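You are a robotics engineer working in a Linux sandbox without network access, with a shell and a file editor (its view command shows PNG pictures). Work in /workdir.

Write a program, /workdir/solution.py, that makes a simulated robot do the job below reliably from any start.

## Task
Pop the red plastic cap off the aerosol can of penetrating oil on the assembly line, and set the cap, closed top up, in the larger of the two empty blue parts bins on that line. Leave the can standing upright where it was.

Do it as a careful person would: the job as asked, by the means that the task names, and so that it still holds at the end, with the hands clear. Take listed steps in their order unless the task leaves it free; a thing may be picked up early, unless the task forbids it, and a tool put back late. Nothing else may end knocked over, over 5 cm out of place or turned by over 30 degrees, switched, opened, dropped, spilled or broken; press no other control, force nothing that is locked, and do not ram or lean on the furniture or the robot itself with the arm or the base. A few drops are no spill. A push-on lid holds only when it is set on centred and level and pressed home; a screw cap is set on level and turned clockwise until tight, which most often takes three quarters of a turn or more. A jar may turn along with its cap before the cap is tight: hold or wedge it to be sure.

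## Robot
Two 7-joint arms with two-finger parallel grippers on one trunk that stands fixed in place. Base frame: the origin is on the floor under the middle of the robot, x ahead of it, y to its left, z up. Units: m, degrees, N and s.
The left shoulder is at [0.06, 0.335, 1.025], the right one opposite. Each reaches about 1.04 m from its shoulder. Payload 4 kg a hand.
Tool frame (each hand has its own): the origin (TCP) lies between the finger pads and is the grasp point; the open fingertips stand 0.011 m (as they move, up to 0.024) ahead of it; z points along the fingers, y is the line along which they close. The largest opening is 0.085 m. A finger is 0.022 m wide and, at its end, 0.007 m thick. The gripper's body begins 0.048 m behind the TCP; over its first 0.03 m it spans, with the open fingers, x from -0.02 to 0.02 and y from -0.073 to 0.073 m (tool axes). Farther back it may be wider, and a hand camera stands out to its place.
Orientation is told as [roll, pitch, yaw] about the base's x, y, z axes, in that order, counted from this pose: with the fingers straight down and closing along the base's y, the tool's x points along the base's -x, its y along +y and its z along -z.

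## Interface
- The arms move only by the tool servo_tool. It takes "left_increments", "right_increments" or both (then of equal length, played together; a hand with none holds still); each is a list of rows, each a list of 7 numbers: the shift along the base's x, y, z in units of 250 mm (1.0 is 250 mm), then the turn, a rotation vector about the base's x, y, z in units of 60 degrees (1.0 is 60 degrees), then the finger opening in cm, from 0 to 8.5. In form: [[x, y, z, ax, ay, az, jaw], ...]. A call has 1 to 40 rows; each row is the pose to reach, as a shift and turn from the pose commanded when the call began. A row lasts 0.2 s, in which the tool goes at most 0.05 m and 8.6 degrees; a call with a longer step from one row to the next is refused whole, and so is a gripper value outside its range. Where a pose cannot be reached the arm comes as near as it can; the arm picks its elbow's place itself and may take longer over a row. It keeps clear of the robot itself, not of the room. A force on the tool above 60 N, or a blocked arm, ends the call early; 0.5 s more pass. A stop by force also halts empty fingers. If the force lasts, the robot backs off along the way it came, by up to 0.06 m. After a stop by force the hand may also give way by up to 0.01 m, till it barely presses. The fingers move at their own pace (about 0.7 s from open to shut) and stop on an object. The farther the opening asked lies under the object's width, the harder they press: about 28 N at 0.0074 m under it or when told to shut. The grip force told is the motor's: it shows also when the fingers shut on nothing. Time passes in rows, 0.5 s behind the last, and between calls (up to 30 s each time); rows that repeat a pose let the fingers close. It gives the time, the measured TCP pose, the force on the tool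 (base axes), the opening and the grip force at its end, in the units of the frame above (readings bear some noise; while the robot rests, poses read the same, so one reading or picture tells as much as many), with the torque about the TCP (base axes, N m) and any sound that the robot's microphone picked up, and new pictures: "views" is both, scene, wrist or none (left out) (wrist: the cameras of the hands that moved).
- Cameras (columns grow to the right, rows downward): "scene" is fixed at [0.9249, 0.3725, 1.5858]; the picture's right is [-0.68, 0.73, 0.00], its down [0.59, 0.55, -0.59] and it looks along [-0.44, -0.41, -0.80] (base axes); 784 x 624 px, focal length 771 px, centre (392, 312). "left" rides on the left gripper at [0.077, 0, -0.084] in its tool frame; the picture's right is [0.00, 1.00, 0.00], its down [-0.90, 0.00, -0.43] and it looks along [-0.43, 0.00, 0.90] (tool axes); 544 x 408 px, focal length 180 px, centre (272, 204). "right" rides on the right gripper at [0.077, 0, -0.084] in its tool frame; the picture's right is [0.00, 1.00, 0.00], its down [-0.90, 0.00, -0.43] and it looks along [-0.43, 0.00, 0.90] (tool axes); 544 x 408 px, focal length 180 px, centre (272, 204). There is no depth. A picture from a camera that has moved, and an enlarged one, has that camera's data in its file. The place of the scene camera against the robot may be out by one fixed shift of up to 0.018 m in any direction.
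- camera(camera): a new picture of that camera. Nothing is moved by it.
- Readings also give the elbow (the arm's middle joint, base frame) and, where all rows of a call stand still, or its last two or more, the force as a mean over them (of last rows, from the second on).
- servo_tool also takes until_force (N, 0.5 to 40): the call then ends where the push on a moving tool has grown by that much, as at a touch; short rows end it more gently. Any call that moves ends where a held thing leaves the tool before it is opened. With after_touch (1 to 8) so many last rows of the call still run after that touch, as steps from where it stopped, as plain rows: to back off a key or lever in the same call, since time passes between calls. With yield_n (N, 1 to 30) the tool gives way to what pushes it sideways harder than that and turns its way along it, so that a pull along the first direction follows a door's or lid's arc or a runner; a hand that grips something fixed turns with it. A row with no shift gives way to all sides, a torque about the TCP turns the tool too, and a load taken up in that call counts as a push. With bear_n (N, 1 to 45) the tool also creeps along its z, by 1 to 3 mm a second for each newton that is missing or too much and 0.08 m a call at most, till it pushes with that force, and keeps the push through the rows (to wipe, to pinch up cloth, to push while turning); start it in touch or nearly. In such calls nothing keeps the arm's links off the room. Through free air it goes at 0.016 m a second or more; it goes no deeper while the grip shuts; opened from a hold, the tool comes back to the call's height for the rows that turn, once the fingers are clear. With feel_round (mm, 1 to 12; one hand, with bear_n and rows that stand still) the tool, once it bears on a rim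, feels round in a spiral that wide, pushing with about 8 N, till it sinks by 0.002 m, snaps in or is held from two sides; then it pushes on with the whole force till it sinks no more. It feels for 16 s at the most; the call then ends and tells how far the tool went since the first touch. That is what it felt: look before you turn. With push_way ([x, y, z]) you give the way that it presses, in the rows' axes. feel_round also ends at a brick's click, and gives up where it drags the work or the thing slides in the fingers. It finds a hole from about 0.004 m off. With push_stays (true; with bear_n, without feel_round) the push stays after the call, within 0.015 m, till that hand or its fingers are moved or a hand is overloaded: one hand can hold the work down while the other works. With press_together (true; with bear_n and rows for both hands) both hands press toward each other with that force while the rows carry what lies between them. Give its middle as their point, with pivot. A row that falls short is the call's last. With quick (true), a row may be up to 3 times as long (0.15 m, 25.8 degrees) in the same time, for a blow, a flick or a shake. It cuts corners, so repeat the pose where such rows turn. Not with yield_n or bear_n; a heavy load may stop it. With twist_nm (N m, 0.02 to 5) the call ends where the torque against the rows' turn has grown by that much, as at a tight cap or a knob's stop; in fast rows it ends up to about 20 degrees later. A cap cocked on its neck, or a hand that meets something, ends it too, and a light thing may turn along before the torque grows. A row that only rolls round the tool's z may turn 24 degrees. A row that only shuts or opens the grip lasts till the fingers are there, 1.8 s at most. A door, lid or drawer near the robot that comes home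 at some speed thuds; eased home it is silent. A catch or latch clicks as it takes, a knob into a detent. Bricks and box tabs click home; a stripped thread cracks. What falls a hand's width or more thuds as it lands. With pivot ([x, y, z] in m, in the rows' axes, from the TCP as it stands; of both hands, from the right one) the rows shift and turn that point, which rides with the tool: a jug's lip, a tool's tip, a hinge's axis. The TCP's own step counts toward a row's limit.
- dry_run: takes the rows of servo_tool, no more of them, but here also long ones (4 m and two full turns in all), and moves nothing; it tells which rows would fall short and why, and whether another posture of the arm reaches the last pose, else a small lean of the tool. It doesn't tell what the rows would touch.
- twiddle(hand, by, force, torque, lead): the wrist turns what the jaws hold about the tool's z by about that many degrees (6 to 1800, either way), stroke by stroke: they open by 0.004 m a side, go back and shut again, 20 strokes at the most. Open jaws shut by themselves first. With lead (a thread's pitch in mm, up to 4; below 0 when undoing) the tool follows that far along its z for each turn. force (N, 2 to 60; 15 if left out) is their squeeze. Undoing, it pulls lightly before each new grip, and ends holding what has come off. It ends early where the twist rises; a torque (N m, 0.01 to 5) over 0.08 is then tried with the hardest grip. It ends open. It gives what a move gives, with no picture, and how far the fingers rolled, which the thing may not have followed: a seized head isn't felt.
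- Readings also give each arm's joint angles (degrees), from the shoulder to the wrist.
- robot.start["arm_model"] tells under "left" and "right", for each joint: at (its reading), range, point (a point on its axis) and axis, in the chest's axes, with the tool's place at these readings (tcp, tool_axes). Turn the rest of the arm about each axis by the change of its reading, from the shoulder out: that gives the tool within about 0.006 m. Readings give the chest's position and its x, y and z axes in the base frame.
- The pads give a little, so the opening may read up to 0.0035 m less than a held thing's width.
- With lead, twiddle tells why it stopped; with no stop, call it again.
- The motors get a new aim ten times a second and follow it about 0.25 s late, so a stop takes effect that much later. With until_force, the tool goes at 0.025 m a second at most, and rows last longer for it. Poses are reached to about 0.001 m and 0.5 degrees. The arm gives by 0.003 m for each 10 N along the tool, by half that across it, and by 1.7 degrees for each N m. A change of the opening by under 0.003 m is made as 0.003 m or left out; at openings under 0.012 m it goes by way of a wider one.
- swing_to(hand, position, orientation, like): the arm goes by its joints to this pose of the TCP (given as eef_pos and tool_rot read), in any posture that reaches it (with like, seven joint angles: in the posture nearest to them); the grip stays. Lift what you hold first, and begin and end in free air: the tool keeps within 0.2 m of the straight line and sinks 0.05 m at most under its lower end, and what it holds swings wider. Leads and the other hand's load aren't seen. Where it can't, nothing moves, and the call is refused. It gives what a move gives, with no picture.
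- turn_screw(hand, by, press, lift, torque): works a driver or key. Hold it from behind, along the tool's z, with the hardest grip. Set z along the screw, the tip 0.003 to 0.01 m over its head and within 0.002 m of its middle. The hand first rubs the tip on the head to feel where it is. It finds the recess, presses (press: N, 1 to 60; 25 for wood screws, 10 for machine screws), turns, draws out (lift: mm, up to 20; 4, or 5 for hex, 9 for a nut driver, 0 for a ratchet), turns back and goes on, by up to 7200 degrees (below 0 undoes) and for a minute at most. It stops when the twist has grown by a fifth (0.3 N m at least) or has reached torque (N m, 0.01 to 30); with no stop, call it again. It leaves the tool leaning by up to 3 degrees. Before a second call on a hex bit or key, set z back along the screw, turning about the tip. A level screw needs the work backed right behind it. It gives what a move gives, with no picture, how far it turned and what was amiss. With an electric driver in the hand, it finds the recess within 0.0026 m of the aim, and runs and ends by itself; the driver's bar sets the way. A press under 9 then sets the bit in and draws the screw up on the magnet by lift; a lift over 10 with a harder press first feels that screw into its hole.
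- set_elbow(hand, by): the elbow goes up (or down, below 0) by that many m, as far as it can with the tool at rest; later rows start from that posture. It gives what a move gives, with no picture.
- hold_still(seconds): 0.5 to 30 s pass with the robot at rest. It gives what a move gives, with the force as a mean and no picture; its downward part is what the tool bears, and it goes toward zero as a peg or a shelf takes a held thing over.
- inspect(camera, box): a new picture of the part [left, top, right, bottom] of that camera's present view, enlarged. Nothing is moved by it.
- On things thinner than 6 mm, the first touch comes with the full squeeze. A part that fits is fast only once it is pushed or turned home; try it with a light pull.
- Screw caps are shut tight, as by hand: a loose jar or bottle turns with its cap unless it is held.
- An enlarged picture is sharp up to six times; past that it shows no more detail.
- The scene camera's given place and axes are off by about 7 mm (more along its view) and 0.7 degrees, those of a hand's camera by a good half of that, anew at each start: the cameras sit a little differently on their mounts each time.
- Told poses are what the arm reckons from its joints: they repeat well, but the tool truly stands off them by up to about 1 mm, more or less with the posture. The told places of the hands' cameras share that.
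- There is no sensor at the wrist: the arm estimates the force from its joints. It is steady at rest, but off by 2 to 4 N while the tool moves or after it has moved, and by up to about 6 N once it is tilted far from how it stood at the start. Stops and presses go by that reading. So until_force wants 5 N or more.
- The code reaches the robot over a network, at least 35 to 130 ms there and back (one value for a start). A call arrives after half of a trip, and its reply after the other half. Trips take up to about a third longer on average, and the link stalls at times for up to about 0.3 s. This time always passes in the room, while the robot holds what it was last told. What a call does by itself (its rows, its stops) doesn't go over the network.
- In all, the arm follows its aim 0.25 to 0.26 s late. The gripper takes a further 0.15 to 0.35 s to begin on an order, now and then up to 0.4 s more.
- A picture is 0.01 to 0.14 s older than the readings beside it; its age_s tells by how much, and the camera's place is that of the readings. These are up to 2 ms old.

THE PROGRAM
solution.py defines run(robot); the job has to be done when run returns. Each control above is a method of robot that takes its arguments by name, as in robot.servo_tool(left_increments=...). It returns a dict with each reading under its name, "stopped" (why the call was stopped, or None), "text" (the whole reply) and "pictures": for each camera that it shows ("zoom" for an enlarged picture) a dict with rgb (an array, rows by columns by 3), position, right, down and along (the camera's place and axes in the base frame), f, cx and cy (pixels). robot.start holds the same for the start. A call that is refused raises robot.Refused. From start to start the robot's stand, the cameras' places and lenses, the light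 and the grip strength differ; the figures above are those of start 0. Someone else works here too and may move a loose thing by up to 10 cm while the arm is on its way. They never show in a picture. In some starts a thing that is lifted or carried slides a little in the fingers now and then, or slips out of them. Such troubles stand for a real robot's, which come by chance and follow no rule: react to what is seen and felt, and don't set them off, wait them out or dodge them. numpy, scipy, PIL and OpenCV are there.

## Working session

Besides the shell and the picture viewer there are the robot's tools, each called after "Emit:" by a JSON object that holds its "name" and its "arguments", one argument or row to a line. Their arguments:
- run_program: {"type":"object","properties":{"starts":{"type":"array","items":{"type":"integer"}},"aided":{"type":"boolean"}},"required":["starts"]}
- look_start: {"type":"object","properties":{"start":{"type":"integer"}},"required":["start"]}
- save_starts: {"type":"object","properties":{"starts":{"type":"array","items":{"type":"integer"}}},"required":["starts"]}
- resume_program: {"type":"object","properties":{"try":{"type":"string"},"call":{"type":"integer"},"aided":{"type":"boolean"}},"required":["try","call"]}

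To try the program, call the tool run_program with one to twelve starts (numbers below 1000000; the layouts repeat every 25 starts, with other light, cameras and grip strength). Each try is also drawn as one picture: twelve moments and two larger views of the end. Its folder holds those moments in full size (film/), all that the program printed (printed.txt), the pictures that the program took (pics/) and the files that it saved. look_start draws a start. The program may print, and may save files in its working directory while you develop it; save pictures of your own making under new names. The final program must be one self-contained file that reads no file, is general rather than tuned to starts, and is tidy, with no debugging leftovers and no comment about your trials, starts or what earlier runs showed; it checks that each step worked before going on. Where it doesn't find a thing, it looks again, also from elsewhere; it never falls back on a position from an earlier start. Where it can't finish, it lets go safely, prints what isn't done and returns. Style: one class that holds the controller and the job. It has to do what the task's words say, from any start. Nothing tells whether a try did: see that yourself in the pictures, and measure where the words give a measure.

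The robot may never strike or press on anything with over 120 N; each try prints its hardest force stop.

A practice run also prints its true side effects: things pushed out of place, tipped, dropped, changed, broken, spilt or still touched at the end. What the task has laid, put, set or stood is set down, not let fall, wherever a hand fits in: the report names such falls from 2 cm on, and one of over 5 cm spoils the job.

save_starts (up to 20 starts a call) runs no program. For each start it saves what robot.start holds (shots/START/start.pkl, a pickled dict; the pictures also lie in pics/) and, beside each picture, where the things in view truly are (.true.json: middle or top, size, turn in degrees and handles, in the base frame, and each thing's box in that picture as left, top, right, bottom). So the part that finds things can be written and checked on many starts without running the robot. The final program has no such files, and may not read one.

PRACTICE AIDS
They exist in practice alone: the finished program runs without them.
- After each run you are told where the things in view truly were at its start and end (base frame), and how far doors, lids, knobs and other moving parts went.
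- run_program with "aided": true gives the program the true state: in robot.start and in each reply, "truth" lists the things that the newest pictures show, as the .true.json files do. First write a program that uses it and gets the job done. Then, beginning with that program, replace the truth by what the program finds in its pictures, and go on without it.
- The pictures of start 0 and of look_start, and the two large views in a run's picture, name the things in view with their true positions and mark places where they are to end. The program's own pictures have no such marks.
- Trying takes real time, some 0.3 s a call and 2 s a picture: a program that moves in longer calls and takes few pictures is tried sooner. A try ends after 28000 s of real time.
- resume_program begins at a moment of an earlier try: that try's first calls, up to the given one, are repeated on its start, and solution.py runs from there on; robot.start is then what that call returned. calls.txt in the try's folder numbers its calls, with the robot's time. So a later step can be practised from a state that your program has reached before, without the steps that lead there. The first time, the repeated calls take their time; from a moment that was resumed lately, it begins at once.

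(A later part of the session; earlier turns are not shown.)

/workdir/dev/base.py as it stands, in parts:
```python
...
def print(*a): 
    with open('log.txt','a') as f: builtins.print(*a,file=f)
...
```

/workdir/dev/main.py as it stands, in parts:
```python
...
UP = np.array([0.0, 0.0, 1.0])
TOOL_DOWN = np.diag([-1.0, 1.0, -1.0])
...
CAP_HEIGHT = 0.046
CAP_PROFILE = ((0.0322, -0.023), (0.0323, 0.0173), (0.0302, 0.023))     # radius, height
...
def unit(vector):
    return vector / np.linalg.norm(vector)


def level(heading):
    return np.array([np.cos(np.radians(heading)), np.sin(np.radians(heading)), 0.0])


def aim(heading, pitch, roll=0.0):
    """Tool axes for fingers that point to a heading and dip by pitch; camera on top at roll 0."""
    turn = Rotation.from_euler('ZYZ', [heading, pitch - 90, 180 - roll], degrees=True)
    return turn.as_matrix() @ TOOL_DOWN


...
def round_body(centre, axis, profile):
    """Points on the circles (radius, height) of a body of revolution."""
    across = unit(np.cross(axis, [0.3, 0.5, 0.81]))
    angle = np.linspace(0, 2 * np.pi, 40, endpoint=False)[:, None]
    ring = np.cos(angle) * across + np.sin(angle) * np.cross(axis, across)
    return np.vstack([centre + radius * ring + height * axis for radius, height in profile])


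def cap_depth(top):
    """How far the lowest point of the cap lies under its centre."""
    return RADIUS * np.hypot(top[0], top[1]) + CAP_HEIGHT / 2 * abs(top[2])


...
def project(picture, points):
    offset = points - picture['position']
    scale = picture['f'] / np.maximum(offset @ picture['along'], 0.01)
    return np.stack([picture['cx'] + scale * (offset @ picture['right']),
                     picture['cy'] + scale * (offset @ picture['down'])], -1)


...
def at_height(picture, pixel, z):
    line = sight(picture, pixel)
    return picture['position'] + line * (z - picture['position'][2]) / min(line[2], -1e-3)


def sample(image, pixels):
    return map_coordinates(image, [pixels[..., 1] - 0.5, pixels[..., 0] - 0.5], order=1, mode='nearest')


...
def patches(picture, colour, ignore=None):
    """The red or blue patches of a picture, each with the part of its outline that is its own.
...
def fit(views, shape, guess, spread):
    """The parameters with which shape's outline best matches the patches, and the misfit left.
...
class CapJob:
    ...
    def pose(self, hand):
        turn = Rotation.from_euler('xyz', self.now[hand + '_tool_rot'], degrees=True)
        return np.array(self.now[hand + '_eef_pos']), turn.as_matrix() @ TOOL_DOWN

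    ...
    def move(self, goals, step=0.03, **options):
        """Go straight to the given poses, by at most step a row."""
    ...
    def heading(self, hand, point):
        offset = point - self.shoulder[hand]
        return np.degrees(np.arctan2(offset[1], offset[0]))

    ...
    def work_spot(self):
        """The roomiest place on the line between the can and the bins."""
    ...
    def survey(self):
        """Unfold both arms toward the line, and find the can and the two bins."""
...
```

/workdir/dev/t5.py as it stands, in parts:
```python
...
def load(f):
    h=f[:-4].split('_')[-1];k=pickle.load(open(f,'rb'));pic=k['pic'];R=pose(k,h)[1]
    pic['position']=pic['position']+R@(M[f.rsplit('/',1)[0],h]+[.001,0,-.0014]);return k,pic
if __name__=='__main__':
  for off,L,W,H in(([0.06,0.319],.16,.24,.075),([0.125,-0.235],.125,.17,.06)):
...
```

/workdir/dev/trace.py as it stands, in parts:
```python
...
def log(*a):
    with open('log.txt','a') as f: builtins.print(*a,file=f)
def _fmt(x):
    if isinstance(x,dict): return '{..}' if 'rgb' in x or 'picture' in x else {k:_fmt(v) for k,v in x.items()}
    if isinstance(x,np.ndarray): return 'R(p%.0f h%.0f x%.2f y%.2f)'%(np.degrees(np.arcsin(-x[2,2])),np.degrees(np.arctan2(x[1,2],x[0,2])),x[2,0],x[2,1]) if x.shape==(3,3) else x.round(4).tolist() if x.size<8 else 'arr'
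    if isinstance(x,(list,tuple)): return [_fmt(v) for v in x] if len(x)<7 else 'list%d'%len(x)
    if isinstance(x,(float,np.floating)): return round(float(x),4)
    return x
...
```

```bash
cd /workdir && for s in 0 1 2 3 4 5 6 9 11 13 15 17; do echo == $s $(grep DROP runs/020_start$s/log.txt) $(grep END runs/020_start$s/log.txt | cut -c1-60); done; sed -n '/DROP/,$p' runs/020_start11/log.txt | cut -c1-260; sed -n '/DROP/,$p' runs/020_start2/log.txt | cut -c1-260 | head -8
python - <<'E'
import pickle,glob
from PIL import Image
S=[0,1,3,4,5,6,9,13,15,17]
M=Image.new('RGB',(200*8,200*5))
for i,s in enumerate(S):
    for j,f in enumerate(sorted(glob.glob(f'runs/020_start{s}/*zoom.pkl'))):
        a=pickle.load(open(f,'rb'))['pic']['rgb'];im=Image.fromarray(a);im.thumbnail((200,200))
        M.paste(im,(200*(j+4*(i%2)),200*(i//2)))
print(a.shape)
M.save('/tmp/a.png')
E
```

```text
== 0 DROP down True 160 0.8903134879011493 END [('lid', [0.933, 0.346, 0.815], 90, 93.0), ('pen', [0.84
== 1 DROP down False -160 0.9442063108908761 END [('lid', [1.097, 0.233, 0.812], 90, -57.0), ('pen', [0.9
== 2 DROP down False -160 0.8844773118491643 END [('lid', [0.941, 0.223, 0.885], 97, 14.0), ('pen', [0.89
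== 3 DROP side False 90 0.8494200680407755 END [('lid', [1.016, 0.203, 0.813], 89, 2.0), ('pen', [0.841
== 4 DROP down True -160 0.8955343578223742 END [('lid', [1.028, 0.477, 0.815], 90, -92.0), ('pen', [0.9
== 5 DROP down False -160 0.8538635142248394 END [('lid', [0.963, 0.265, 0.813], 90, -119.0), ('pen', [0.
== 6 DROP down True -160 0.9052587261432951 END [('lid', [0.929, 0.411, 0.816], 90, -102.0), ('pen', [0.
== 9 DROP up False 0 0.8788037829079614 END [('lid', [0.998, 0.196, 0.803], 180, 149.0), ('pen', [0.
== 11 END [('lid', [0.811, 0.315, 0.803], 180, 62.0), ('pen', [0.8
== 13 DROP down True -160 0.9007929416668758 END [('lid', [0.979, 0.426, 0.816], 90, -100.0), ('pen', [0.
== 15 DROP down True -160 0.895434494016985 END [('lid', [0.985, 0.477, 0.816], 90, -92.0), ('pen', [0.8
== 17 DROP side True -90 0.90850476924341 END [('lid', [0.972, 0.382, 0.806], 0, 139.0), ('pen', [0.89
DROP down False -160 0.8844773118491643
   play t=54.1 left 4 [0.9273, 0.2236, 0.8841] R(p25 h8 x-0.85 y0.31) F [-2.2, 0.0, 1.3] w 0.0851 q7 -111.4   [('lid', [0.941, 0.223, 0.885], 97, 14.0), ('pen', [0.892, 0.09, 0.861], 0, 0.0)]
   play t=55.8 left 5 [0.9274, 0.2238, 1.0208] R(p25 h8 x-0.85 y0.31) F [-2.7, -1.0, -1.8] w 0.0851 q7 -77.5   [('lid', [0.941, 0.223, 0.885], 97, 14.0), ('pen', [0.892, 0.09, 0.861], 0, 0.0)]
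   play t=61.5 left 25 [0.7842, 0.252, 1.0516] R(p45 h-6 x0.70 y0.01) F [-0.9, -1.7, -0.6] w 0.0851 q7 -6.7   [('lid', [0.941, 0.223, 0.885], 97, 14.0), ('pen', [0.892, 0.09, 0.861], 0, 0.0)]
   play t=63.3 left 5 [0.639, 0.2794, 1.0795] R(p45 h0 x0.71 y0.00) F [-1.4, -0.6, 0.3] w 0.0851 q7 -19.0   [('lid', [0.941, 0.223, 0.885], 97, 14.0), ('pen', [0.892, 0.09, 0.861], 0, 0.0)]
   play t=64.6 right 3 [0.8915, 0.09, 0.8297] R(p15 h39 x0.97 y0.00) F [2.9, -2.9, 2.5] w 0.0655 q7 12.0   [('lid', [0.941, 0.223, 0.885], 97, 14.0), ('pen', [0.892, 0.09, 0.861], 0, 0.0)]
   play t=66.4 right 4 [0.8902, 0.0901, 0.8274] R(p15 h39 x0.97 y0.00) F [1.9, -3.1, 0.2] w 0.0851 q7 12.2   [('lid', [0.941, 0.223, 0.885], 97, 14.0), ('pen', [0.892, 0.09, 0.861], 0, 0.0)]
   play t=68.6 right 7 [0.7843, 0.0048, 0.8644] R(p15 h39 x0.97 y0.00) F [1.1, -3.1, -0.5] w 0.0851 q7 19.0   [('lid', [0.941, 0.223, 0.885], 97, 14.0), ('pen', [0.892, 0.09, 0.861], 0, 0.0)]
(408, 544, 3)
```

View /tmp/a.png

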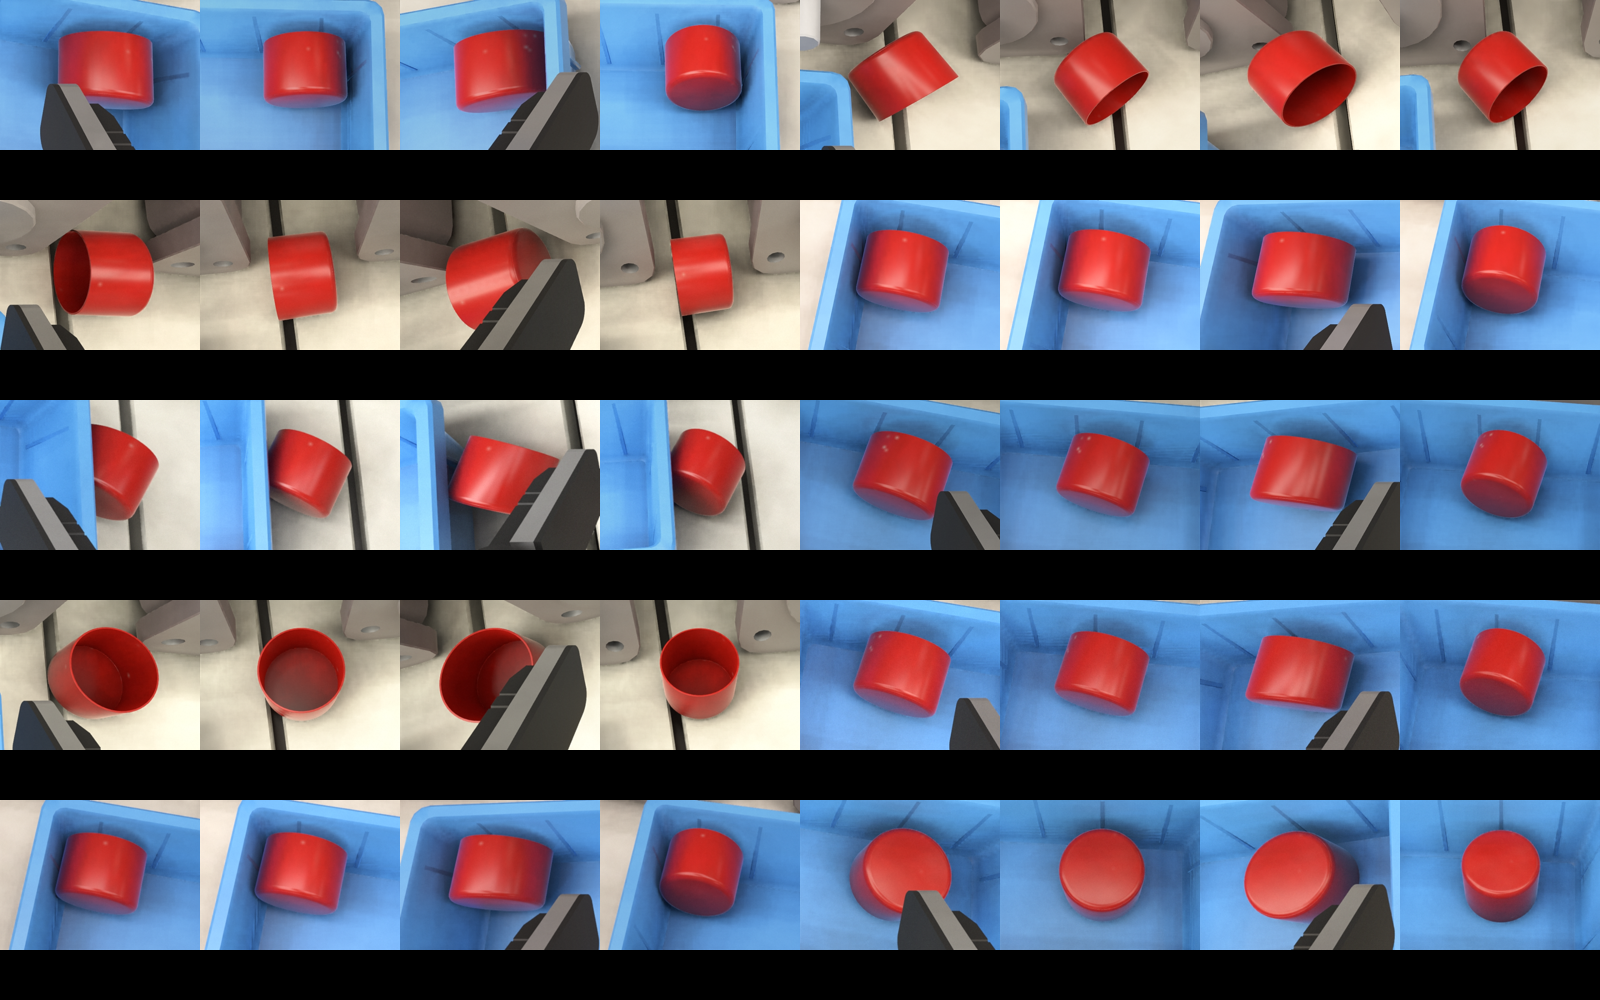

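```bash
cd /workdir && tail -8 runs/020_start11/log.txt | cut -c1-300; tail -8 runs/020_start11/calls.txt | cut -c1-400; grep -h "play" runs/020_start[0-9]*/log.txt | awk '{print}' | grep "x-0\." | cut -c1-150 | head -30
```

```text
   play t=56.0 left 6 [0.8333, 0.204, 0.9528] R(p23 h-29 x-0.82 y0.42) F [1.1, -4.1, -1.0] w 0.0852 q7 -43.2   [('lid', [0.811, 0.315, 0.803], 180, 62.0), ('pen', [0.893, 0.091, 0.861], 0, -3.0)]
   play t=57.3 right 3 [0.8922, 0.0909, 0.8311] R(p15 h39 x0.97 y0.00) F [-0.8, -2.4, -3.3] w 0.0653 q7 12.5   [('lid', [0.811, 0.315, 0.803], 180, 62.0), ('pen', [0.893, 0.091, 0.866], 0, -3.0)]
   play t=59.0 right 4 [0.8926, 0.0908, 0.8324] R(p15 h39 x0.97 y0.00) F [-1.6, -3.1, 1.2] w 0.0852 q7 12.5   [('lid', [0.811, 0.315, 0.803], 180, 62.0), ('pen', [0.892, 0.093, 0.861], 0, -5.0)]
   play t=61.0 right 7 [0.7866, 0.0052, 0.8672] R(p15 h39 x0.97 y0.00) F [-1.3, -2.1, 1.1] w 0.0852 q7 18.2   [('lid', [0.811, 0.315, 0.803], 180, 62.0), ('pen', [0.892, 0.093, 0.861], 0, -5.0)]
   pic 13 right
label_share [] -> 0.208 (0.1s)
   play t=63.9 right 11 [0.6392, -0.1997, 1.0795] R(p45 h15 x0.71 y-0.00) F [-0.5, -2.2, -0.4] w 0.0852 q7 7.9   [('lid', [0.811, 0.315, 0.803], 180, 62.0), ('pen', [0.892, 0.093, 0.861], 0, -5.0)]
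END [('lid', [0.811, 0.315, 0.803], 180, 62.0), ('pen', [0.892, 0.093, 0.861], 0, -5.0), ('par', [0.95, 0.409, 0.817], 0, 0.0)] {'left': [0.0034, -0.0013, -0.0015], 'right': [-0.0044, -0.0023, 0.0002]}
29 51.6 s servo_tool
30 54.2 s servo_tool
31 56.0 s servo_tool
32 57.3 s servo_tool
33 59.0 s servo_tool
34 61.0 s servo_tool
35 61.0 s camera
36 63.9 s servo_tool
   play t=49.7 left 25 [0.9034, 0.4073, 1.0041] R(p25 h-15 x-0.85 y-0.31) F [4.0, 0.9, 2.5] w 0.0652 q7 85.7   [('lid', [0.92, 0.406, 1.006], 96, -85.
   play t=51.5 left 6 [0.9043, 0.4063, 0.8908] R(p25 h-15 x-0.85 y-0.31) F [5.3, 1.6, -0.3] w 0.0652 q7 104.9   [('lid', [0.921, 0.406, 0.893], 97, -8
   play t=53.5 left 4 [0.9042, 0.4058, 0.8909] R(p25 h-15 x-0.85 y-0.31) F [5.4, 1.9, 0.1] w 0.0851 q7 104.9   [('lid', [0.934, 0.342, 0.816], 90, 93.
   play t=55.1 left 5 [0.9034, 0.406, 1.0223] R(p25 h-15 x-0.85 y-0.31) F [3.4, -1.6, 0.0] w 0.0851 q7 81.9   [('lid', [0.933, 0.346, 0.815], 90, 93.0
   play t=51.2 left 24 [0.9566, 0.2162, 1.0032] R(p25 h3 x-0.85 y0.31) F [-0.2, -1.8, 2.7] w 0.0647 q7 -116.9   [('lid', [0.971, 0.213, 1.009], 103, 1
   play t=53.2 left 3 [0.956, 0.2136, 0.9448] R(p25 h4 x-0.85 y0.31) F [1.0, -1.7, 4.0] w 0.0647 q7 -93.7   [('lid', [0.971, 0.211, 0.951], 103, 16.0)
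   play t=55.0 left 4 [0.9557, 0.2136, 0.9444] R(p25 h4 x-0.85 y0.31) F [1.4, -3.0, 4.7] w 0.0848 q7 -93.4 thud  [('lid', [1.098, 0.231, 0.813], 89, -
   play t=56.3 left 3 [0.9556, 0.2137, 1.0207] R(p25 h4 x-0.85 y0.31) F [-0.5, -3.0, 3.5] w 0.0848 q7 -126.1   [('lid', [1.097, 0.233, 0.812], 90, -57
   play t=48.4 left 22 [0.8672, 0.2035, 1.0012] R(p25 h-30 x-0.85 y0.31) F [1.4, -2.3, -1.8] w 0.0648 q7 -46.9   [('lid', [0.871, 0.199, 1.004], 96, 1
   play t=50.7 left 8 [0.8723, 0.1894, 0.9173] R(p21 h-31 x-0.85 y0.38) F [4.6, -10.8, 30.8] w 0.0648 q7 -39.9  stopped in row 8 (left hand): the arm 
   play t=51.6 left 19 [0.8767, 0.193, 0.9257] R(p20 h-30 x-0.83 y0.45) F [3.4, -11.5, 28.8] w 0.0648 q7 -39.8  stopped in row 1 (left hand): the arm 
   play t=54.2 left 4 [0.8728, 0.196, 0.9124] R(p23 h-29 x-0.81 y0.43) F [2.4, -2.4, -0.7] w 0.0852 q7 -40.3   [('lid', [0.811, 0.315, 0.803], 180, 62
   play t=56.0 left 6 [0.8333, 0.204, 0.9528] R(p23 h-29 x-0.82 y0.42) F [1.1, -4.1, -1.0] w 0.0852 q7 -43.2   [('lid', [0.811, 0.315, 0.803], 180, 62
   play t=55.5 left 23 [0.9489, 0.4078, 1.0029] R(p25 h-6 x-0.85 y0.31) F [-0.3, 0.8, -2.8] w 0.0651 q7 -72.9   [('lid', [0.965, 0.403, 1.005], 98, 5.
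   play t=57.3 left 6 [0.9498, 0.4076, 0.9024] R(p25 h-6 x-0.85 y0.31) F [-1.0, 0.4, -2.7] w 0.0648 q7 -66.7   [('lid', [0.964, 0.403, 0.904], 97, 22.
   play t=59.2 left 4 [0.9502, 0.4071, 0.9018] R(p25 h-6 x-0.85 y0.31) F [-0.8, -0.3, -2.5] w 0.0849 q7 -66.6   [('lid', [0.979, 0.426, 0.816], 90, -1
   play t=60.8 left 5 [0.9499, 0.4069, 1.023] R(p25 h-7 x-0.85 y0.31) F [-0.5, 1.1, -2.8] w 0.0849 q7 -79.0   [('lid', [0.979, 0.426, 0.816], 90, -100
   play t=53.6 left 23 [0.9528, 0.4071, 1.004] R(p25 h1 x-0.85 y0.31) F [-0.3, -1.6, 0.0] w 0.0647 q7 -78.3   [('lid', [0.969, 0.404, 1.007], 98, 25.0
   play t=56.2 left 6 [0.9535, 0.4071, 0.8955] R(p25 h1 x-0.85 y0.31) F [-0.1, -2.4, 1.6] w 0.0647 q7 -85.2   [('lid', [0.968, 0.404, 0.899], 96, 36.0
   play t=58.0 left 4 [0.9533, 0.407, 0.8958] R(p25 h1 x-0.85 y0.31) F [-0.1, -2.4, 1.7] w 0.0853 q7 -85.2   [('lid', [0.985, 0.477, 0.816], 90, -92.0
   play t=59.7 left 5 [0.9531, 0.4076, 1.0221] R(p25 h1 x-0.85 y0.31) F [0.2, -2.0, 1.4] w 0.0853 q7 -78.5   [('lid', [0.985, 0.477, 0.816], 90, -92.0
   play t=50.1 left 5 [0.9507, 0.4086, 0.9069] R(p40 h29 x-0.00 y0.77) F [-0.7, -2.2, 0.3] w 0.0648 q7 -116.1   [('lid', [0.963, 0.406, 0.9], 58, 99.0
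   play t=51.9 left 4 [0.9501, 0.4084, 0.9083] R(p40 h29 x-0.00 y0.77) F [-0.4, -2.1, 0.0] w 0.0848 q7 -116.1   [('lid', [0.972, 0.382, 0.806], 0, 139
   play t=54.0 left 4 [0.9505, 0.4071, 1.0206] R(p40 h28 x-0.00 y0.77) F [-1.6, 0.5, 1.0] w 0.0848 q7 -116.1   [('lid', [0.972, 0.382, 0.806], 0, 139.
   play t=50.2 left 25 [0.9275, 0.2235, 1.0127] R(p25 h8 x-0.85 y0.31) F [-0.9, -0.6, 0.0] w 0.0651 q7 -79.9   [('lid', [0.942, 0.223, 1.014], 97, 17.
   play t=52.3 left 7 [0.9275, 0.2236, 0.8838] R(p25 h8 x-0.85 y0.31) F [-2.4, 0.2, 1.0] w 0.0651 q7 -111.4   [('lid', [0.941, 0.223, 0.885], 97, 14.0
   play t=54.1 left 4 [0.9273, 0.2236, 0.8841] R(p25 h8 x-0.85 y0.31) F [-2.2, 0.0, 1.3] w 0.0851 q7 -111.4   [('lid', [0.941, 0.223, 0.885], 97, 14.0
   play t=55.8 left 5 [0.9274, 0.2238, 1.0208] R(p25 h8 x-0.85 y0.31) F [-2.7, -1.0, -1.8] w 0.0851 q7 -77.5   [('lid', [0.941, 0.223, 0.885], 97, 14.
   play t=45.5 left 13 [0.8506, 0.2142, 1.0045] R(p40 h-3 x-0.00 y-0.76) F [-1.6, -0.5, -2.4] w 0.0656 q7 53.1   [('lid', [0.861, 0.224, 0.996], 57, -
   play t=54.3 left 23 [0.9999, 0.4031, 1.0013] R(p25 h-2 x-0.85 y0.31) F [-1.0, 0.1, 1.3] w 0.0648 q7 -106.6   [('lid', [1.011, 0.4, 1.003], 106, 7.0
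```

View /workdir/runs/020_start11/film.png

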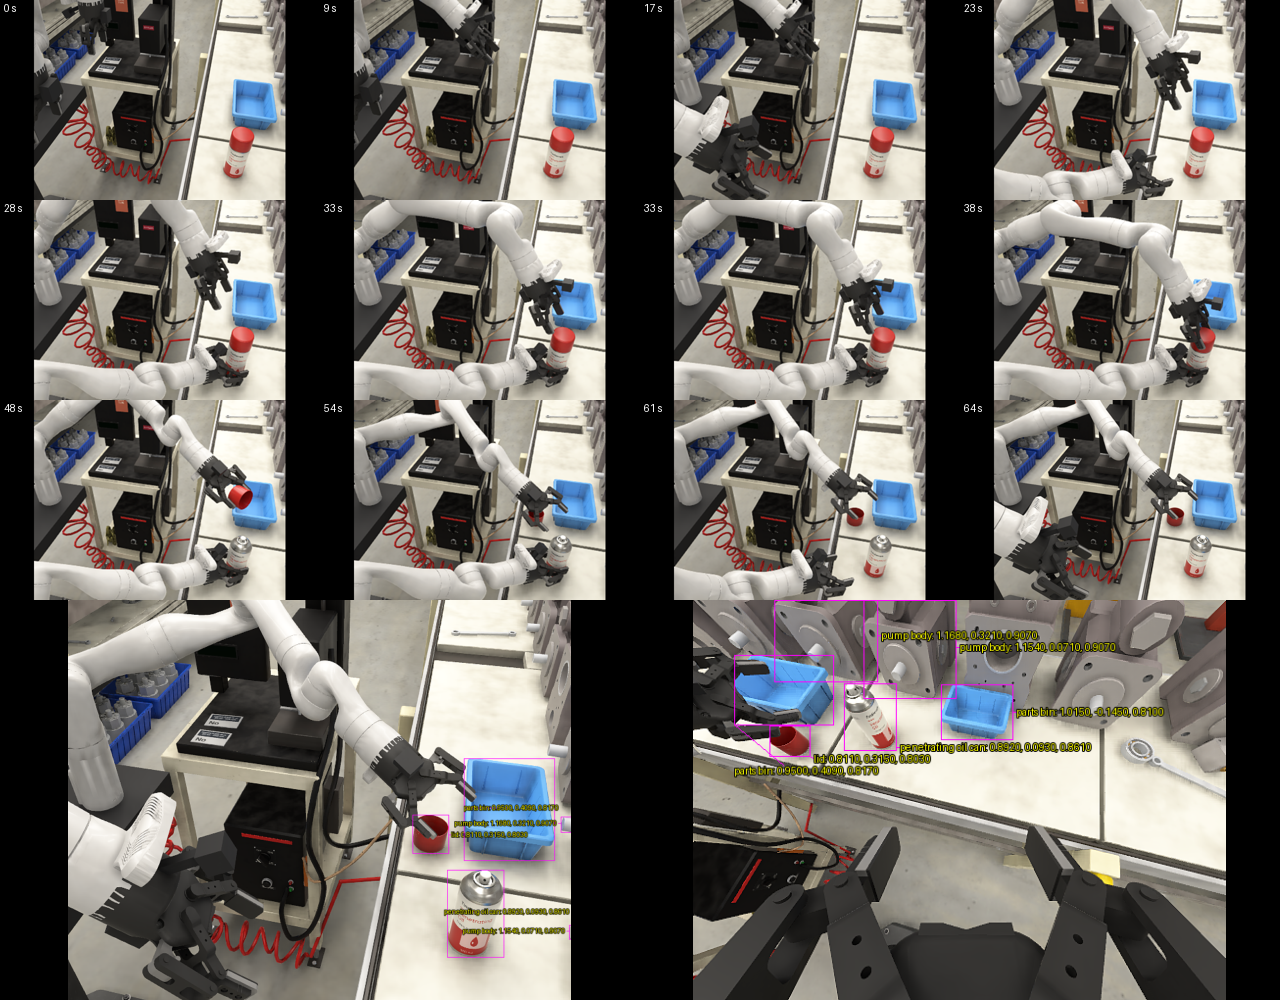

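```bash
cd /workdir && cat > dev/elb.py <<'E'

class Job(CapJob):
    def do_job(self):
        self.survey()
        spot=self.work_spot();log('SPOT',spot)
        def L(tag): log('E',tag,self.now['left_elbow'],np.round(self.now['left_joint angles']).astype(int).tolist(),_fmt(self.pose('left')),self.now['stopped'] or '')
        h=self.heading('left',spot)
        for turn,pitch,roll in ((0,45,90),(0,45,-90),(-24,45,-90),(24,45,-90),(0,25,160),(0,25,-160),(-24,20,-160),(-24,20,160),(-40,20,0),(-40,30,-40),(0,15,0)):
            ax=aim(h+turn,pitch,roll);p=np.r_[spot[:2],1.02]
            o=Rotation.from_matrix(ax@TOOL_DOWN).as_euler('xyz',degrees=True)
            try:
                self.now.update(self.robot.swing_to(hand='left',position=p.tolist(),orientation=o.tolist(),like=[0,45,0,60,0,20,roll]))
            except self.robot.Refused as e: log('E refused',turn,pitch,roll,e);continue
            L(f'{turn} {pitch} {roll} swing')
            self.move({'left':(p-0.07*UP,ax)},0.02);L('  down1')
            self.move({'left':(p-0.14*UP,ax)},0.02);L('  down2')
            self.move({'left':(p,ax)},0.02);L('  up')
E
cat dev/main.py dev/trace.py dev/elb.py > solution.py
```

```text
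(no output)
```

Emit:
{"name": "run_program", "arguments": {
  "starts": [0],
  "aided": true
}}

```text
start 0: the program ran to its end; ended at 154 s after 50 calls; force stops 0; side effects: none; picture: runs/021_start0/film.png
truly, at the start (base frame, m): penetrating oil can middle [0.84, 0.09, 0.861], turned 0.0 degrees
truly, at the end (base frame, m): penetrating oil can middle [0.84, 0.09, 0.861], turned 0.0 degrees; lid middle [0.84, 0.09, 0.933], turned 0.0 degrees; parts bin middle [0.9, 0.409, 0.817], turned 0.0 degrees; pump body middle [1.104, 0.071, 0.907], turned -93.0 degrees; pump body middle [1.118, 0.321, 0.907], turned -93.0 degrees; parts bin middle [0.965, -0.145, 0.81], turned 0.0 degrees; assembly line stop button middle [0.565, -0.49, 0.765], slid to 0.0 (shut 0.0, open 0.01)
truly, parts that move: assembly line stop button slides from 0 (shut) to 10 (open) mm: 0 at the start, 0 to 0 on the way, 0 at the end
Done: the cap stands closed top up in the larger bin.
```

```bash
cd /workdir && grep -E "^(E|SPOT)" runs/021_start0/log.txt | cut -c1-220
```

```text
SPOT [0.81881592 0.20380388 0.78131749]
E 0 45 90 swing [0.32, 0.3099, 1.3549] [6, 38, -7, 74, 9, 23, 83] [[0.8192, 0.2037, 1.02], 'R(p45 h-10 x0.01 y-0.71)'] 
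E   down1 [0.3422, 0.298, 1.335] [8, 42, -4, 80, 11, 13, 81] [[0.8181, 0.2037, 0.9495], 'R(p45 h-9 x-0.01 y-0.71)'] 
E   down2 [0.371, 0.2891, 1.306] [8, 48, -1, 83, 12, 4, 79] [[0.8191, 0.2043, 0.8811], 'R(p45 h-9 x-0.00 y-0.71)'] 
E   up [0.32, 0.3079, 1.3549] [6, 38, -6, 74, 8, 24, 84] [[0.8188, 0.2035, 1.0192], 'R(p45 h-10 x0.01 y-0.70)'] 
E 0 45 -90 swing [0.3182, 0.3018, 1.3561] [7, 38, -4, 74, 5, 23, -93] [[0.8188, 0.2041, 1.0197], 'R(p45 h-10 x0.00 y0.71)'] 
E   down1 [0.341, 0.2912, 1.3349] [9, 42, -1, 80, 4, 13, -94] [[0.819, 0.2029, 0.9506], 'R(p45 h-9 x0.00 y0.71)'] 
E   down2 [0.3711, 0.2909, 1.3051] [8, 48, -2, 83, 4, 4, -93] [[0.8182, 0.2043, 0.8797], 'R(p45 h-10 x-0.01 y0.70)'] 
E   up [0.3179, 0.3021, 1.3561] [7, 38, -4, 74, 7, 23, -95] [[0.8197, 0.204, 1.0202], 'R(p45 h-9 x0.00 y0.71)'] 
E -24 45 -90 swing [0.3463, 0.415, 1.321] [-15, 46, -34, 67, 2, 32, -59] [[0.8191, 0.2034, 1.0203], 'R(p45 h-33 x0.00 y0.71)'] 
E   down1 [0.366, 0.4248, 1.2968] [-16, 50, -33, 72, 2, 23, -56] [[0.8186, 0.2046, 0.9496], 'R(p45 h-33 x0.00 y0.71)'] 
E   down2 [0.3919, 0.436, 1.261] [-17, 56, -34, 75, 2, 16, -52] [[0.8189, 0.2034, 0.8796], 'R(p45 h-34 x-0.01 y0.71)'] 
E   up [0.3449, 0.408, 1.3239] [-14, 45, -31, 66, -1, 33, -57] [[0.8184, 0.2031, 1.0205], 'R(p45 h-33 x0.01 y0.70)'] 
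E 24 45 -90 swing [0.3071, 0.1748, 1.328] [34, 43, 31, 68, 3, 33, -124] [[0.8192, 0.2034, 1.02], 'R(p45 h14 x0.00 y0.71)'] 
E   down1 [0.323, 0.158, 1.305] [34, 48, 32, 74, 2, 24, -126] [[0.8182, 0.205, 0.9504], 'R(p45 h14 x-0.01 y0.71)'] 
E   down2 [0.344, 0.1379, 1.269] [35, 54, 33, 77, 0, 16, -128] [[0.8193, 0.2032, 0.8799], 'R(p45 h15 x-0.00 y0.71)'] 
E   up [0.3051, 0.1698, 1.327] [34, 44, 33, 68, 0, 32, -122] [[0.8193, 0.2042, 1.02], 'R(p45 h14 x0.00 y0.71)'] 
E 0 25 160 swing [0.3038, 0.2421, 1.356] [21, 38, 19, 95, 24, -19, 128] [[0.8188, 0.2043, 1.0195], 'R(p25 h-10 x-0.85 y-0.31)'] 
E   down1 [0.339, 0.2128, 1.3171] [24, 46, 23, 98, 18, -29, 130] [[0.8185, 0.2034, 0.9503], 'R(p25 h-10 x-0.85 y-0.31)'] 
E   down2 [0.3729, 0.194, 1.2709] [25, 54, 24, 98, 13, -36, 132] [[0.8192, 0.2042, 0.8804], 'R(p25 h-9 x-0.85 y-0.31)'] 
E   up [0.304, 0.2381, 1.355] [22, 38, 20, 95, 25, -19, 127] [[0.8188, 0.2037, 1.0195], 'R(p25 h-9 x-0.85 y-0.31)'] 
E 0 25 -160 swing [0.318, 0.3301, 1.357] [1, 38, -13, 94, -16, -18, -138] [[0.8187, 0.2041, 1.02], 'R(p25 h-9 x-0.85 y0.31)'] 
E   down1 [0.36, 0.34, 1.32] [-1, 46, -16, 97, -13, -28, -138] [[0.8185, 0.2028, 0.9501], 'R(p25 h-9 x-0.85 y0.31)'] 
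E   down2 [0.3989, 0.3441, 1.274] [-2, 54, -17, 98, -9, -36, -140] [[0.8191, 0.2041, 0.8803], 'R(p25 h-9 x-0.85 y0.31)'] 
E   up [0.3191, 0.332, 1.3572] [1, 38, -13, 94, -17, -18, -137] [[0.8187, 0.2044, 1.0197], 'R(p25 h-9 x-0.85 y0.31)'] 
E -24 20 -160 swing [0.3461, 0.5371, 1.254] [-34, 58, -59, 88, 30, -5, -138] [[0.8191, 0.2044, 1.0202], 'R(p20 h-34 x-0.88 y0.32)'] 
E   down1 [0.3712, 0.535, 1.22] [-32, 63, -53, 90, 35, -14, -140] [[0.8186, 0.2033, 0.9495], 'R(p20 h-34 x-0.88 y0.32)'] 
E   down2 [0.3941, 0.5368, 1.175] [-31, 70, -49, 91, 35, -20, -135] [[0.8188, 0.2032, 0.8807], 'R(p20 h-33 x-0.88 y0.33)'] 
E   up [0.346, 0.537, 1.2539] [-34, 58, -59, 88, 29, -5, -137] [[0.8189, 0.2041, 1.02], 'R(p20 h-34 x-0.88 y0.32)'] 
E -24 20 160 swing [0.3429, 0.5021, 1.2852] [-30, 52, -48, 88, 61, -12, 144] [[0.8189, 0.2035, 1.02], 'R(p20 h-33 x-0.88 y-0.32)'] 
E   down1 [0.3719, 0.4851, 1.2608] [-25, 56, -38, 91, 53, -22, 152] [[0.8184, 0.2039, 0.9496], 'R(p20 h-33 x-0.88 y-0.32)'] 
E   down2 [0.4031, 0.4678, 1.2263] [-21, 62, -29, 91, 50, -31, 155] [[0.819, 0.2034, 0.8802], 'R(p20 h-33 x-0.88 y-0.32)'] 
E   up [0.3411, 0.491, 1.2931] [-28, 51, -44, 88, 65, -14, 138] [[0.8189, 0.2047, 1.0203], 'R(p20 h-33 x-0.88 y-0.32)'] 
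E -40 20 0 swing [0.3609, 0.5789, 1.182] [-38, 69, -70, 74, 0, 21, 69] [[0.819, 0.2039, 1.0205], 'R(p20 h-49 x0.94 y0.00)'] 
E   down1 [0.3731, 0.5909, 1.1299] [-38, 76, -71, 76, 3, 17, 74] [[0.8185, 0.2038, 0.9494], 'R(p20 h-49 x0.94 y-0.00)'] 
E   down2 [0.3731, 0.5909, 1.1299] [-38, 76, -71, 77, 4, 15, 75] [[0.8194, 0.2029, 0.9499], 'R(p20 h-48 x0.94 y-0.05)'] stopped in row 4 (left hand): the arm was blocked (upper arm on something outside); the commanded po
E   up [0.3609, 0.578, 1.1817] [-38, 69, -70, 74, 1, 21, 69] [[0.8187, 0.2037, 1.0196], 'R(p20 h-50 x0.94 y0.00)'] 
E -40 30 -40 swing [0.3661, 0.5472, 1.2161] [-34, 64, -68, 68, 15, 30, 10] [[0.8186, 0.2034, 1.0196], 'R(p30 h-49 x0.67 y0.55)'] 
E   down1 [0.379, 0.5601, 1.1749] [-34, 70, -67, 71, 16, 24, 14] [[0.8184, 0.2036, 0.9502], 'R(p30 h-49 x0.66 y0.56)'] 
E   down2 [0.3909, 0.571, 1.1218] [-35, 77, -67, 73, 22, 20, 15] [[0.8195, 0.2045, 0.8796], 'R(p30 h-49 x0.66 y0.56)'] 
E   up [0.3671, 0.5489, 1.2119] [-34, 64, -69, 67, 16, 32, 9] [[0.8183, 0.2033, 1.0207], 'R(p30 h-50 x0.66 y0.56)'] 
E 0 15 0 swing [0.33, 0.2899, 1.3451] [10, 40, 0, 101, 0, -36, 0] [[0.8186, 0.2034, 1.0204], 'R(p15 h-9 x0.97 y-0.00)'] 
E   down1 [0.372, 0.2841, 1.3031] [9, 49, 0, 102, 0, -46, 0] [[0.8189, 0.2041, 0.9493], 'R(p15 h-9 x0.97 y-0.00)'] 
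E   down2 [0.411, 0.2779, 1.252] [9, 57, 0, 101, 0, -54, -1] [[0.8189, 0.204, 0.8804], 'R(p15 h-10 x0.97 y0.00)'] 
E   up [0.3301, 0.291, 1.345] [9, 40, 0, 101, 0, -36, 0] [[0.8182, 0.2038, 1.0196], 'R(p15 h-9 x0.97 y0.00)'] 
END [('lid', [0.84, 0.09, 0.933], 0, 0.0), ('pen', [0.84, 0.09, 0.861], 0, 0.0), ('par', [0.9, 0.409, 0.817], 0, 0.0)] {'left': [0.0032, 0.0034, -0.0027], 'right': [-0.0011, 0.0027, -0.0034]}
```

```bash
cd /workdir && cat > dev/t7.py <<'E'
import sys,glob,pickle,time;sys.path.insert(0,'dev')
from main import *
def resting(patch,floor,heads=range(0,360,45)):
    pic=patch['picture'];mid=at_height(pic,patch['middle'],floor+0.03)
    out=[]
    for lean,h in [(0,0)]+[(1,h) for h in heads]:
        def cap(p):
            top=level(h+p[2]) if lean else UP
            return np.r_[p[:2],floor+cap_depth(top)],top
        p,m=fit([patch],lambda p:round_body(*cap(p),CAP_PROFILE),[*mid[:2],0],[0.1,0.1,40])
        out.append((m,*cap(p)))
    return sorted(out,key=lambda o:o[0])
def rim(pic,patch,centre,end):
    rgb=cv2.GaussianBlur(pic['rgb'].astype(np.float32),(0,0),1.0);red=np.maximum(rgb[...,0]-rgb[...,1:].mean(2),0)
    face=centre+CAP_HEIGHT/2*end
    rr=np.arange(0.020,0.035,0.0005)
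    P=np.array([sample(rgb[...,0],project(pic,round_body(face,end,[(r,0)]))) for r in rr])
    return P
if __name__=='__main__':
  for d in sorted(glob.glob('runs/020_start*'))+sorted(glob.glob('runs/019_start*')):
    for f in sorted(glob.glob(d+'/*zoom.pkl')):
        n=int(f[-12:-9]);k=pickle.load(open(f,'rb'));T=k['T']['lid'];c=np.array(T['centre'])
        if abs(c[2]-0.81)>0.02: continue
        floor=k['can'][2]+(0.003 if c[2] in(0.806,0.815,0.816) else 0)
        s=f"{d[5:]} {n} tilt {T['tilt']} yaw {T['yaw']}"
        for g in (f'{d}/{n-1:03d}_left.pkl',f):
            pic=pickle.load(open(g,'rb'))['pic'];ps=patches(pic,'red')
            ps=[p for p in ps if np.linalg.norm(at_height(pic,p['middle'],0.81)-c)<0.04]
            if not ps: s+=' | none';continue
            o=resting(ps[0],floor);m,cc,top=o[0]
            other=[x[0] for x in o if x[2]@top<-0.5];oth=[x[0] for x in o if abs(x[2]@top)<0.8]
            s+=f" | w{ps[0]['whole']:.2f} m{m*1e3:.1f} flip{other[0]*1e3 if other else 0:.1f} oth{oth[0]*1e3:.1f} e{np.round((cc-c)[:2]*1e3).astype(int)} "+('UP' if top[2] else f"h{np.degrees(np.arctan2(top[1],top[0])):.0f}")+f" v{top@unit(pic['position']-cc):.2f}"
        print(s)
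E
python dev/t7.py
```

```text
020_start0 17 tilt 90 yaw 93.0 | w0.64 m33.5 flip35.8 oth73.9 e[ 6 -5] h12 v-0.16 | w0.72 m18.2 flip19.6 oth31.9 e[ 3 -1] h-176 v0.21
020_start0 19 tilt 90 yaw 93.0 | w0.78 m61.8 flip65.4 oth72.0 e[ 8 -4] h1 v-0.28 | w0.71 m28.5 flip29.6 oth34.8 e[ 3 -2] h-178 v0.26
020_start0 21 tilt 90 yaw 93.0 | w0.72 m46.7 flip49.1 oth83.4 e[ 4 -3] h-9 v-0.16 | w0.62 m34.7 flip37.5 oth56.5 e[ 2 -3] h-177 v0.25
020_start0 23 tilt 90 yaw 93.0 | w0.75 m25.4 flip26.1 oth44.2 e[10  0] h81 v-0.11 | w0.78 m34.2 flip0.0 oth35.7 e[13 -1] UP v0.84
020_start1 17 tilt 90 yaw -57.0 | w0.79 m6.6 flip7.5 oth63.3 e[0 0] h33 v-0.04 | w0.81 m6.7 flip9.7 oth69.8 e[0 0] h34 v-0.04
020_start1 19 tilt 90 yaw -57.0 | w0.92 m8.5 flip9.5 oth29.2 e[-1  0] h34 v-0.29 | w0.85 m6.3 flip10.0 oth32.0 e[-1  0] h34 v-0.29
020_start1 21 tilt 90 yaw -57.0 | w0.84 m5.6 flip6.4 oth26.7 e[-1  0] h33 v-0.55 | w0.86 m4.4 flip8.5 oth26.7 e[-2  0] h33 v-0.55
020_start1 23 tilt 90 yaw -57.0 | w0.86 m8.1 flip9.4 oth15.3 e[0 1] h34 v-0.42 | w0.85 m5.3 flip8.8 oth17.1 e[-1  1] h35 v-0.41
020_start13 17 tilt 90 yaw -100.0 | w1.00 m60.1 flip61.5 oth68.7 e[ 6 -2] h-6 v-0.29 | w0.72 m11.3 flip13.3 oth31.3 e[ 0 -1] h170 v0.28
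020_start13 19 tilt 90 yaw -100.0 | w1.00 m56.5 flip58.3 oth67.0 e[ 5 -2] h-12 v-0.27 | w0.73 m12.0 flip13.1 oth32.7 e[0 0] h170 v0.25
020_start13 21 tilt 90 yaw -100.0 | w1.00 m30.8 flip32.3 oth90.4 e[ 2 -1] h-16 v-0.09 | w0.79 m21.9 flip22.1 oth56.6 e[1 0] h-11 v-0.14
020_start13 23 tilt 90 yaw -100.0 | w1.00 m23.9 flip24.1 oth49.3 e[ 5 -1] h68 v-0.26 | w0.80 m17.8 flip18.9 oth21.5 e[0 0] h170 v0.52
020_start15 17 tilt 90 yaw -92.0 | w1.00 m69.2 flip70.1 oth71.6 e[ 7 -1] h-5 v-0.29 | w0.75 m32.7 flip33.2 oth34.9 e[0 1] h179 v0.27
020_start15 19 tilt 90 yaw -92.0 | w1.00 m66.0 flip67.4 oth69.1 e[6 0] h-4 v-0.28 | w0.77 m31.3 flip32.5 oth33.1 e[ 1 -1] h-4 v-0.26
020_start15 21 tilt 90 yaw -92.0 | w1.00 m41.8 flip43.4 oth93.7 e[3 2] h-13 v-0.12 | w0.76 m29.8 flip29.8 oth62.2 e[1 0] h-5 v-0.19
020_start15 23 tilt 90 yaw -92.0 | w1.00 m30.1 flip30.1 oth50.0 e[ 6 -2] h76 v-0.21 | w0.82 m29.2 flip29.4 oth36.1 e[ 6 -2] h-103 v0.20
020_start17 17 tilt 0 yaw 139.0 | w0.79 m31.9 flip33.3 oth37.5 e[-1  0] h-11 v-0.29 | w0.76 m29.4 flip31.1 oth37.4 e[ 0 -1] h-10 v-0.29
020_start17 19 tilt 0 yaw 139.0 | w1.00 m33.7 flip0.0 oth42.5 e[ 3 -1] UP v0.97 | w1.00 m27.5 flip0.0 oth34.6 e[2 0] UP v0.97
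020_start17 21 tilt 0 yaw 139.0 | w0.81 m49.8 flip50.2 oth53.0 e[-2 -3] h-3 v-0.20 | w0.95 m50.6 flip51.3 oth54.9 e[-1  0] h4 v-0.26
020_start17 23 tilt 0 yaw 139.0 | w1.00 m34.8 flip35.5 oth39.0 e[-3  2] h70 v-0.22 | w0.92 m37.4 flip38.1 oth38.4 e[-1  0] h67 v-0.24
020_start3 17 tilt 89 yaw 2.0 | w0.82 m5.4 flip5.8 oth21.3 e[3 0] h91 v0.47 | w0.64 m4.4 flip4.6 oth17.4 e[2 0] h-89 v-0.47
020_start3 19 tilt 89 yaw 2.0 | w0.85 m8.6 flip8.8 oth54.3 e[ 1 -1] h-88 v-0.03 | w0.78 m4.5 flip6.7 oth64.2 e[ 1 -1] h-89 v-0.02
020_start3 21 tilt 89 yaw 2.0 | w0.60 m46.1 flip46.3 oth50.3 e[1 4] h8 v-0.31 | w0.47 m7.1 flip9.7 oth22.7 e[ 0 -1] h-89 v0.43
020_start3 23 tilt 89 yaw 2.0 | w0.89 m9.0 flip9.4 oth60.0 e[2 0] h-86 v-0.09 | w0.79 m2.6 flip4.6 oth70.1 e[2 0] h-89 v-0.06
020_start4 18 tilt 90 yaw -92.0 | w1.00 m60.0 flip61.8 oth68.6 e[ 7 -2] h1 v-0.28 | w0.77 m29.1 flip29.1 oth33.9 e[ 2 -2] h-3 v-0.27
020_start4 20 tilt 90 yaw -92.0 | w1.00 m58.2 flip60.1 oth65.2 e[ 7 -2] h-4 v-0.28 | w0.80 m31.5 flip31.6 oth37.0 e[ 3 -2] h-5 v-0.27
020_start4 22 tilt 90 yaw -92.0 | w1.00 m35.6 flip37.4 oth79.9 e[ 5 -2] h-10 v-0.15 | w0.77 m28.4 flip29.7 oth61.6 e[ 4 -2] h-8 v-0.17
020_start4 24 tilt 90 yaw -92.0 | w0.95 m25.9 flip26.0 oth35.9 e[ 7 -2] h73 v-0.23 | w0.88 m28.7 flip28.9 oth37.0 e[ 9 -4] h-105 v0.21
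020_start5 17 tilt 90 yaw -119.0 | w0.76 m128.4 flip129.1 oth151.4 e[ 3 -8] h-139 v-0.12 | w0.78 m107.1 flip109.0 oth117.3 e[ 5 -7] h-131 v-0.19
020_start5 19 tilt 90 yaw -119.0 | w0.66 m36.5 flip36.6 oth40.9 e[ 4 -3] h83 v-0.01 | w0.82 m39.4 flip40.1 oth57.1 e[ 2 -1] h-29 v-0.24
020_start5 21 tilt 90 yaw -119.0 | w0.50 m13.4 flip13.9 oth33.1 e[0 0] h150 v-0.01 | w0.49 m7.2 flip9.4 oth29.9 e[-1  0] h151 v-0.00
020_start5 23 tilt 90 yaw -119.0 | w0.54 m18.9 flip19.7 oth27.8 e[ 4 -6] h-118 v0.21 | w0.63 m18.6 flip18.7 oth20.1 e[ 4 -6] h-123 v0.25
020_start6 17 tilt 90 yaw -102.0 | w0.84 m55.5 flip58.1 oth70.5 e[ 2 -3] h1 v-0.26 | w0.64 m14.5 flip15.3 oth33.5 e[-1 -3] h166 v0.30
020_start6 19 tilt 90 yaw -102.0 | w1.00 m57.3 flip59.0 oth68.6 e[ 5 -3] h-14 v-0.27 | w0.75 m15.3 flip16.2 oth32.3 e[ 0 -2] h169 v0.26
020_start6 21 tilt 90 yaw -102.0 | w0.99 m32.4 flip34.1 oth95.8 e[ 2 -1] h-19 v-0.08 | w0.79 m25.4 flip25.4 oth60.3 e[ 1 -2] h-14 v-0.13
020_start6 23 tilt 90 yaw -102.0 | w1.00 m23.0 flip23.1 oth48.6 e[ 4 -4] h67 v-0.25 | w0.85 m22.1 flip23.6 oth24.0 e[ 4 -4] h-115 v0.26
020_start9 17 tilt 180 yaw 149.0 | w0.91 m10.2 flip0.0 oth22.0 e[ 3 -3] UP v0.85 | w0.80 m10.3 flip0.0 oth17.1 e[ 3 -3] UP v0.85
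020_start9 19 tilt 180 yaw 149.0 | w0.93 m15.4 flip0.0 oth35.3 e[ 3 -1] UP v0.97 | w0.82 m12.8 flip0.0 oth33.9 e[3 0] UP v0.97
020_start9 21 tilt 180 yaw 149.0 | w0.71 m29.7 flip0.0 oth36.7 e[2 3] UP v0.88 | w0.65 m23.3 flip0.0 oth28.5 e[1 3] UP v0.88
020_start9 23 tilt 180 yaw 149.0 | w0.90 m14.7 flip0.0 oth24.0 e[5 0] UP v0.85 | w0.87 m8.7 flip0.0 oth23.5 e[4 0] UP v0.85
019_start3 19 tilt 0 yaw 21.0 | w1.00 m40.7 flip0.0 oth42.1 e[ 3 -1] UP v0.96 | w1.00 m29.1 flip0.0 oth34.3 e[ 1 -1] UP v0.97
019_start7 19 tilt 0 yaw 19.0 | w1.00 m42.4 flip0.0 oth42.5 e[ 1 -1] UP v0.97 | w1.00 m30.5 flip0.0 oth35.0 e[-2 -1] UP v0.97
019_start8 22 tilt 0 yaw 16.0 | w1.00 m51.6 flip53.6 oth54.3 e[-1  0] h-0 v-0.24 | w1.00 m28.1 flip0.0 oth35.4 e[0 0] UP v0.97
```

```bash
cd /workdir && cat > /tmp/v.py <<'E'
import pickle,numpy as np,cv2
from PIL import Image
F=['020_start0/019_zoom','020_start4/024_zoom','020_start15/017_zoom','020_start17/021_zoom','020_start17/023_zoom','019_start8/022_zoom','020_start9/019_zoom','020_start5/019_zoom']
rows=[[],[],[]]
for f in F:
    a=pickle.load(open(f'runs/{f}.pkl','rb'))['pic']['rgb'];b=cv2.GaussianBlur(a.astype(np.float32),(0,0),1)
    r,g,bl=b.transpose(2,0,1);s=r-1.8*g+0.8*bl
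    print(f,np.percentile(s[:30],[1,50,99]).round(),np.percentile(s[:,:40],[1,50,99]).round(),b[200,20].round(),np.percentile(s,95).round())
    rows[0].append(a[:,68:-68]);rows[1].append(np.dstack([np.clip(128+s*2,0,255)]*3).astype(np.uint8)[:,68:-68])
    m=s>0.08*b.max(2)+12
    rows[2].append(np.dstack([m*255]*3).astype(np.uint8)[:,68:-68])
im=Image.fromarray(np.vstack([np.hstack(r) for r in rows]));im.resize((1600,600)).save('/tmp/a.png')
E
python /tmp/v.py
```

```text
020_start0/019_zoom [-36. -27.  -2.] [-35. -16.  -5.] [109. 166. 224.] 147.0
020_start4/024_zoom [-31. -13.   4.] [-24.   1.   3.] [246. 232. 216.] 165.0
020_start15/017_zoom [-21.   0.   3.] [-14.   2.   4.] [216. 205. 190.] 138.0
020_start17/021_zoom [-31. -16.  -7.] [-29. -13.  -7.] [ 93. 153. 218.] 145.0
020_start17/023_zoom [-21. -17.  -7.] [-20. -14.  -8.] [ 90. 158. 226.] 151.0
019_start8/022_zoom [-36. -16.   5.] [-35.  -6.   9.] [116. 186. 253.] 159.0
020_start9/019_zoom [-10.  -4.   7.] [-14.  -8.   1.] [232. 225. 200.] 106.0
020_start5/019_zoom [-33.  -7.  -1.] [-28. -15.   0.] [118. 186. 255.] 144.0
```

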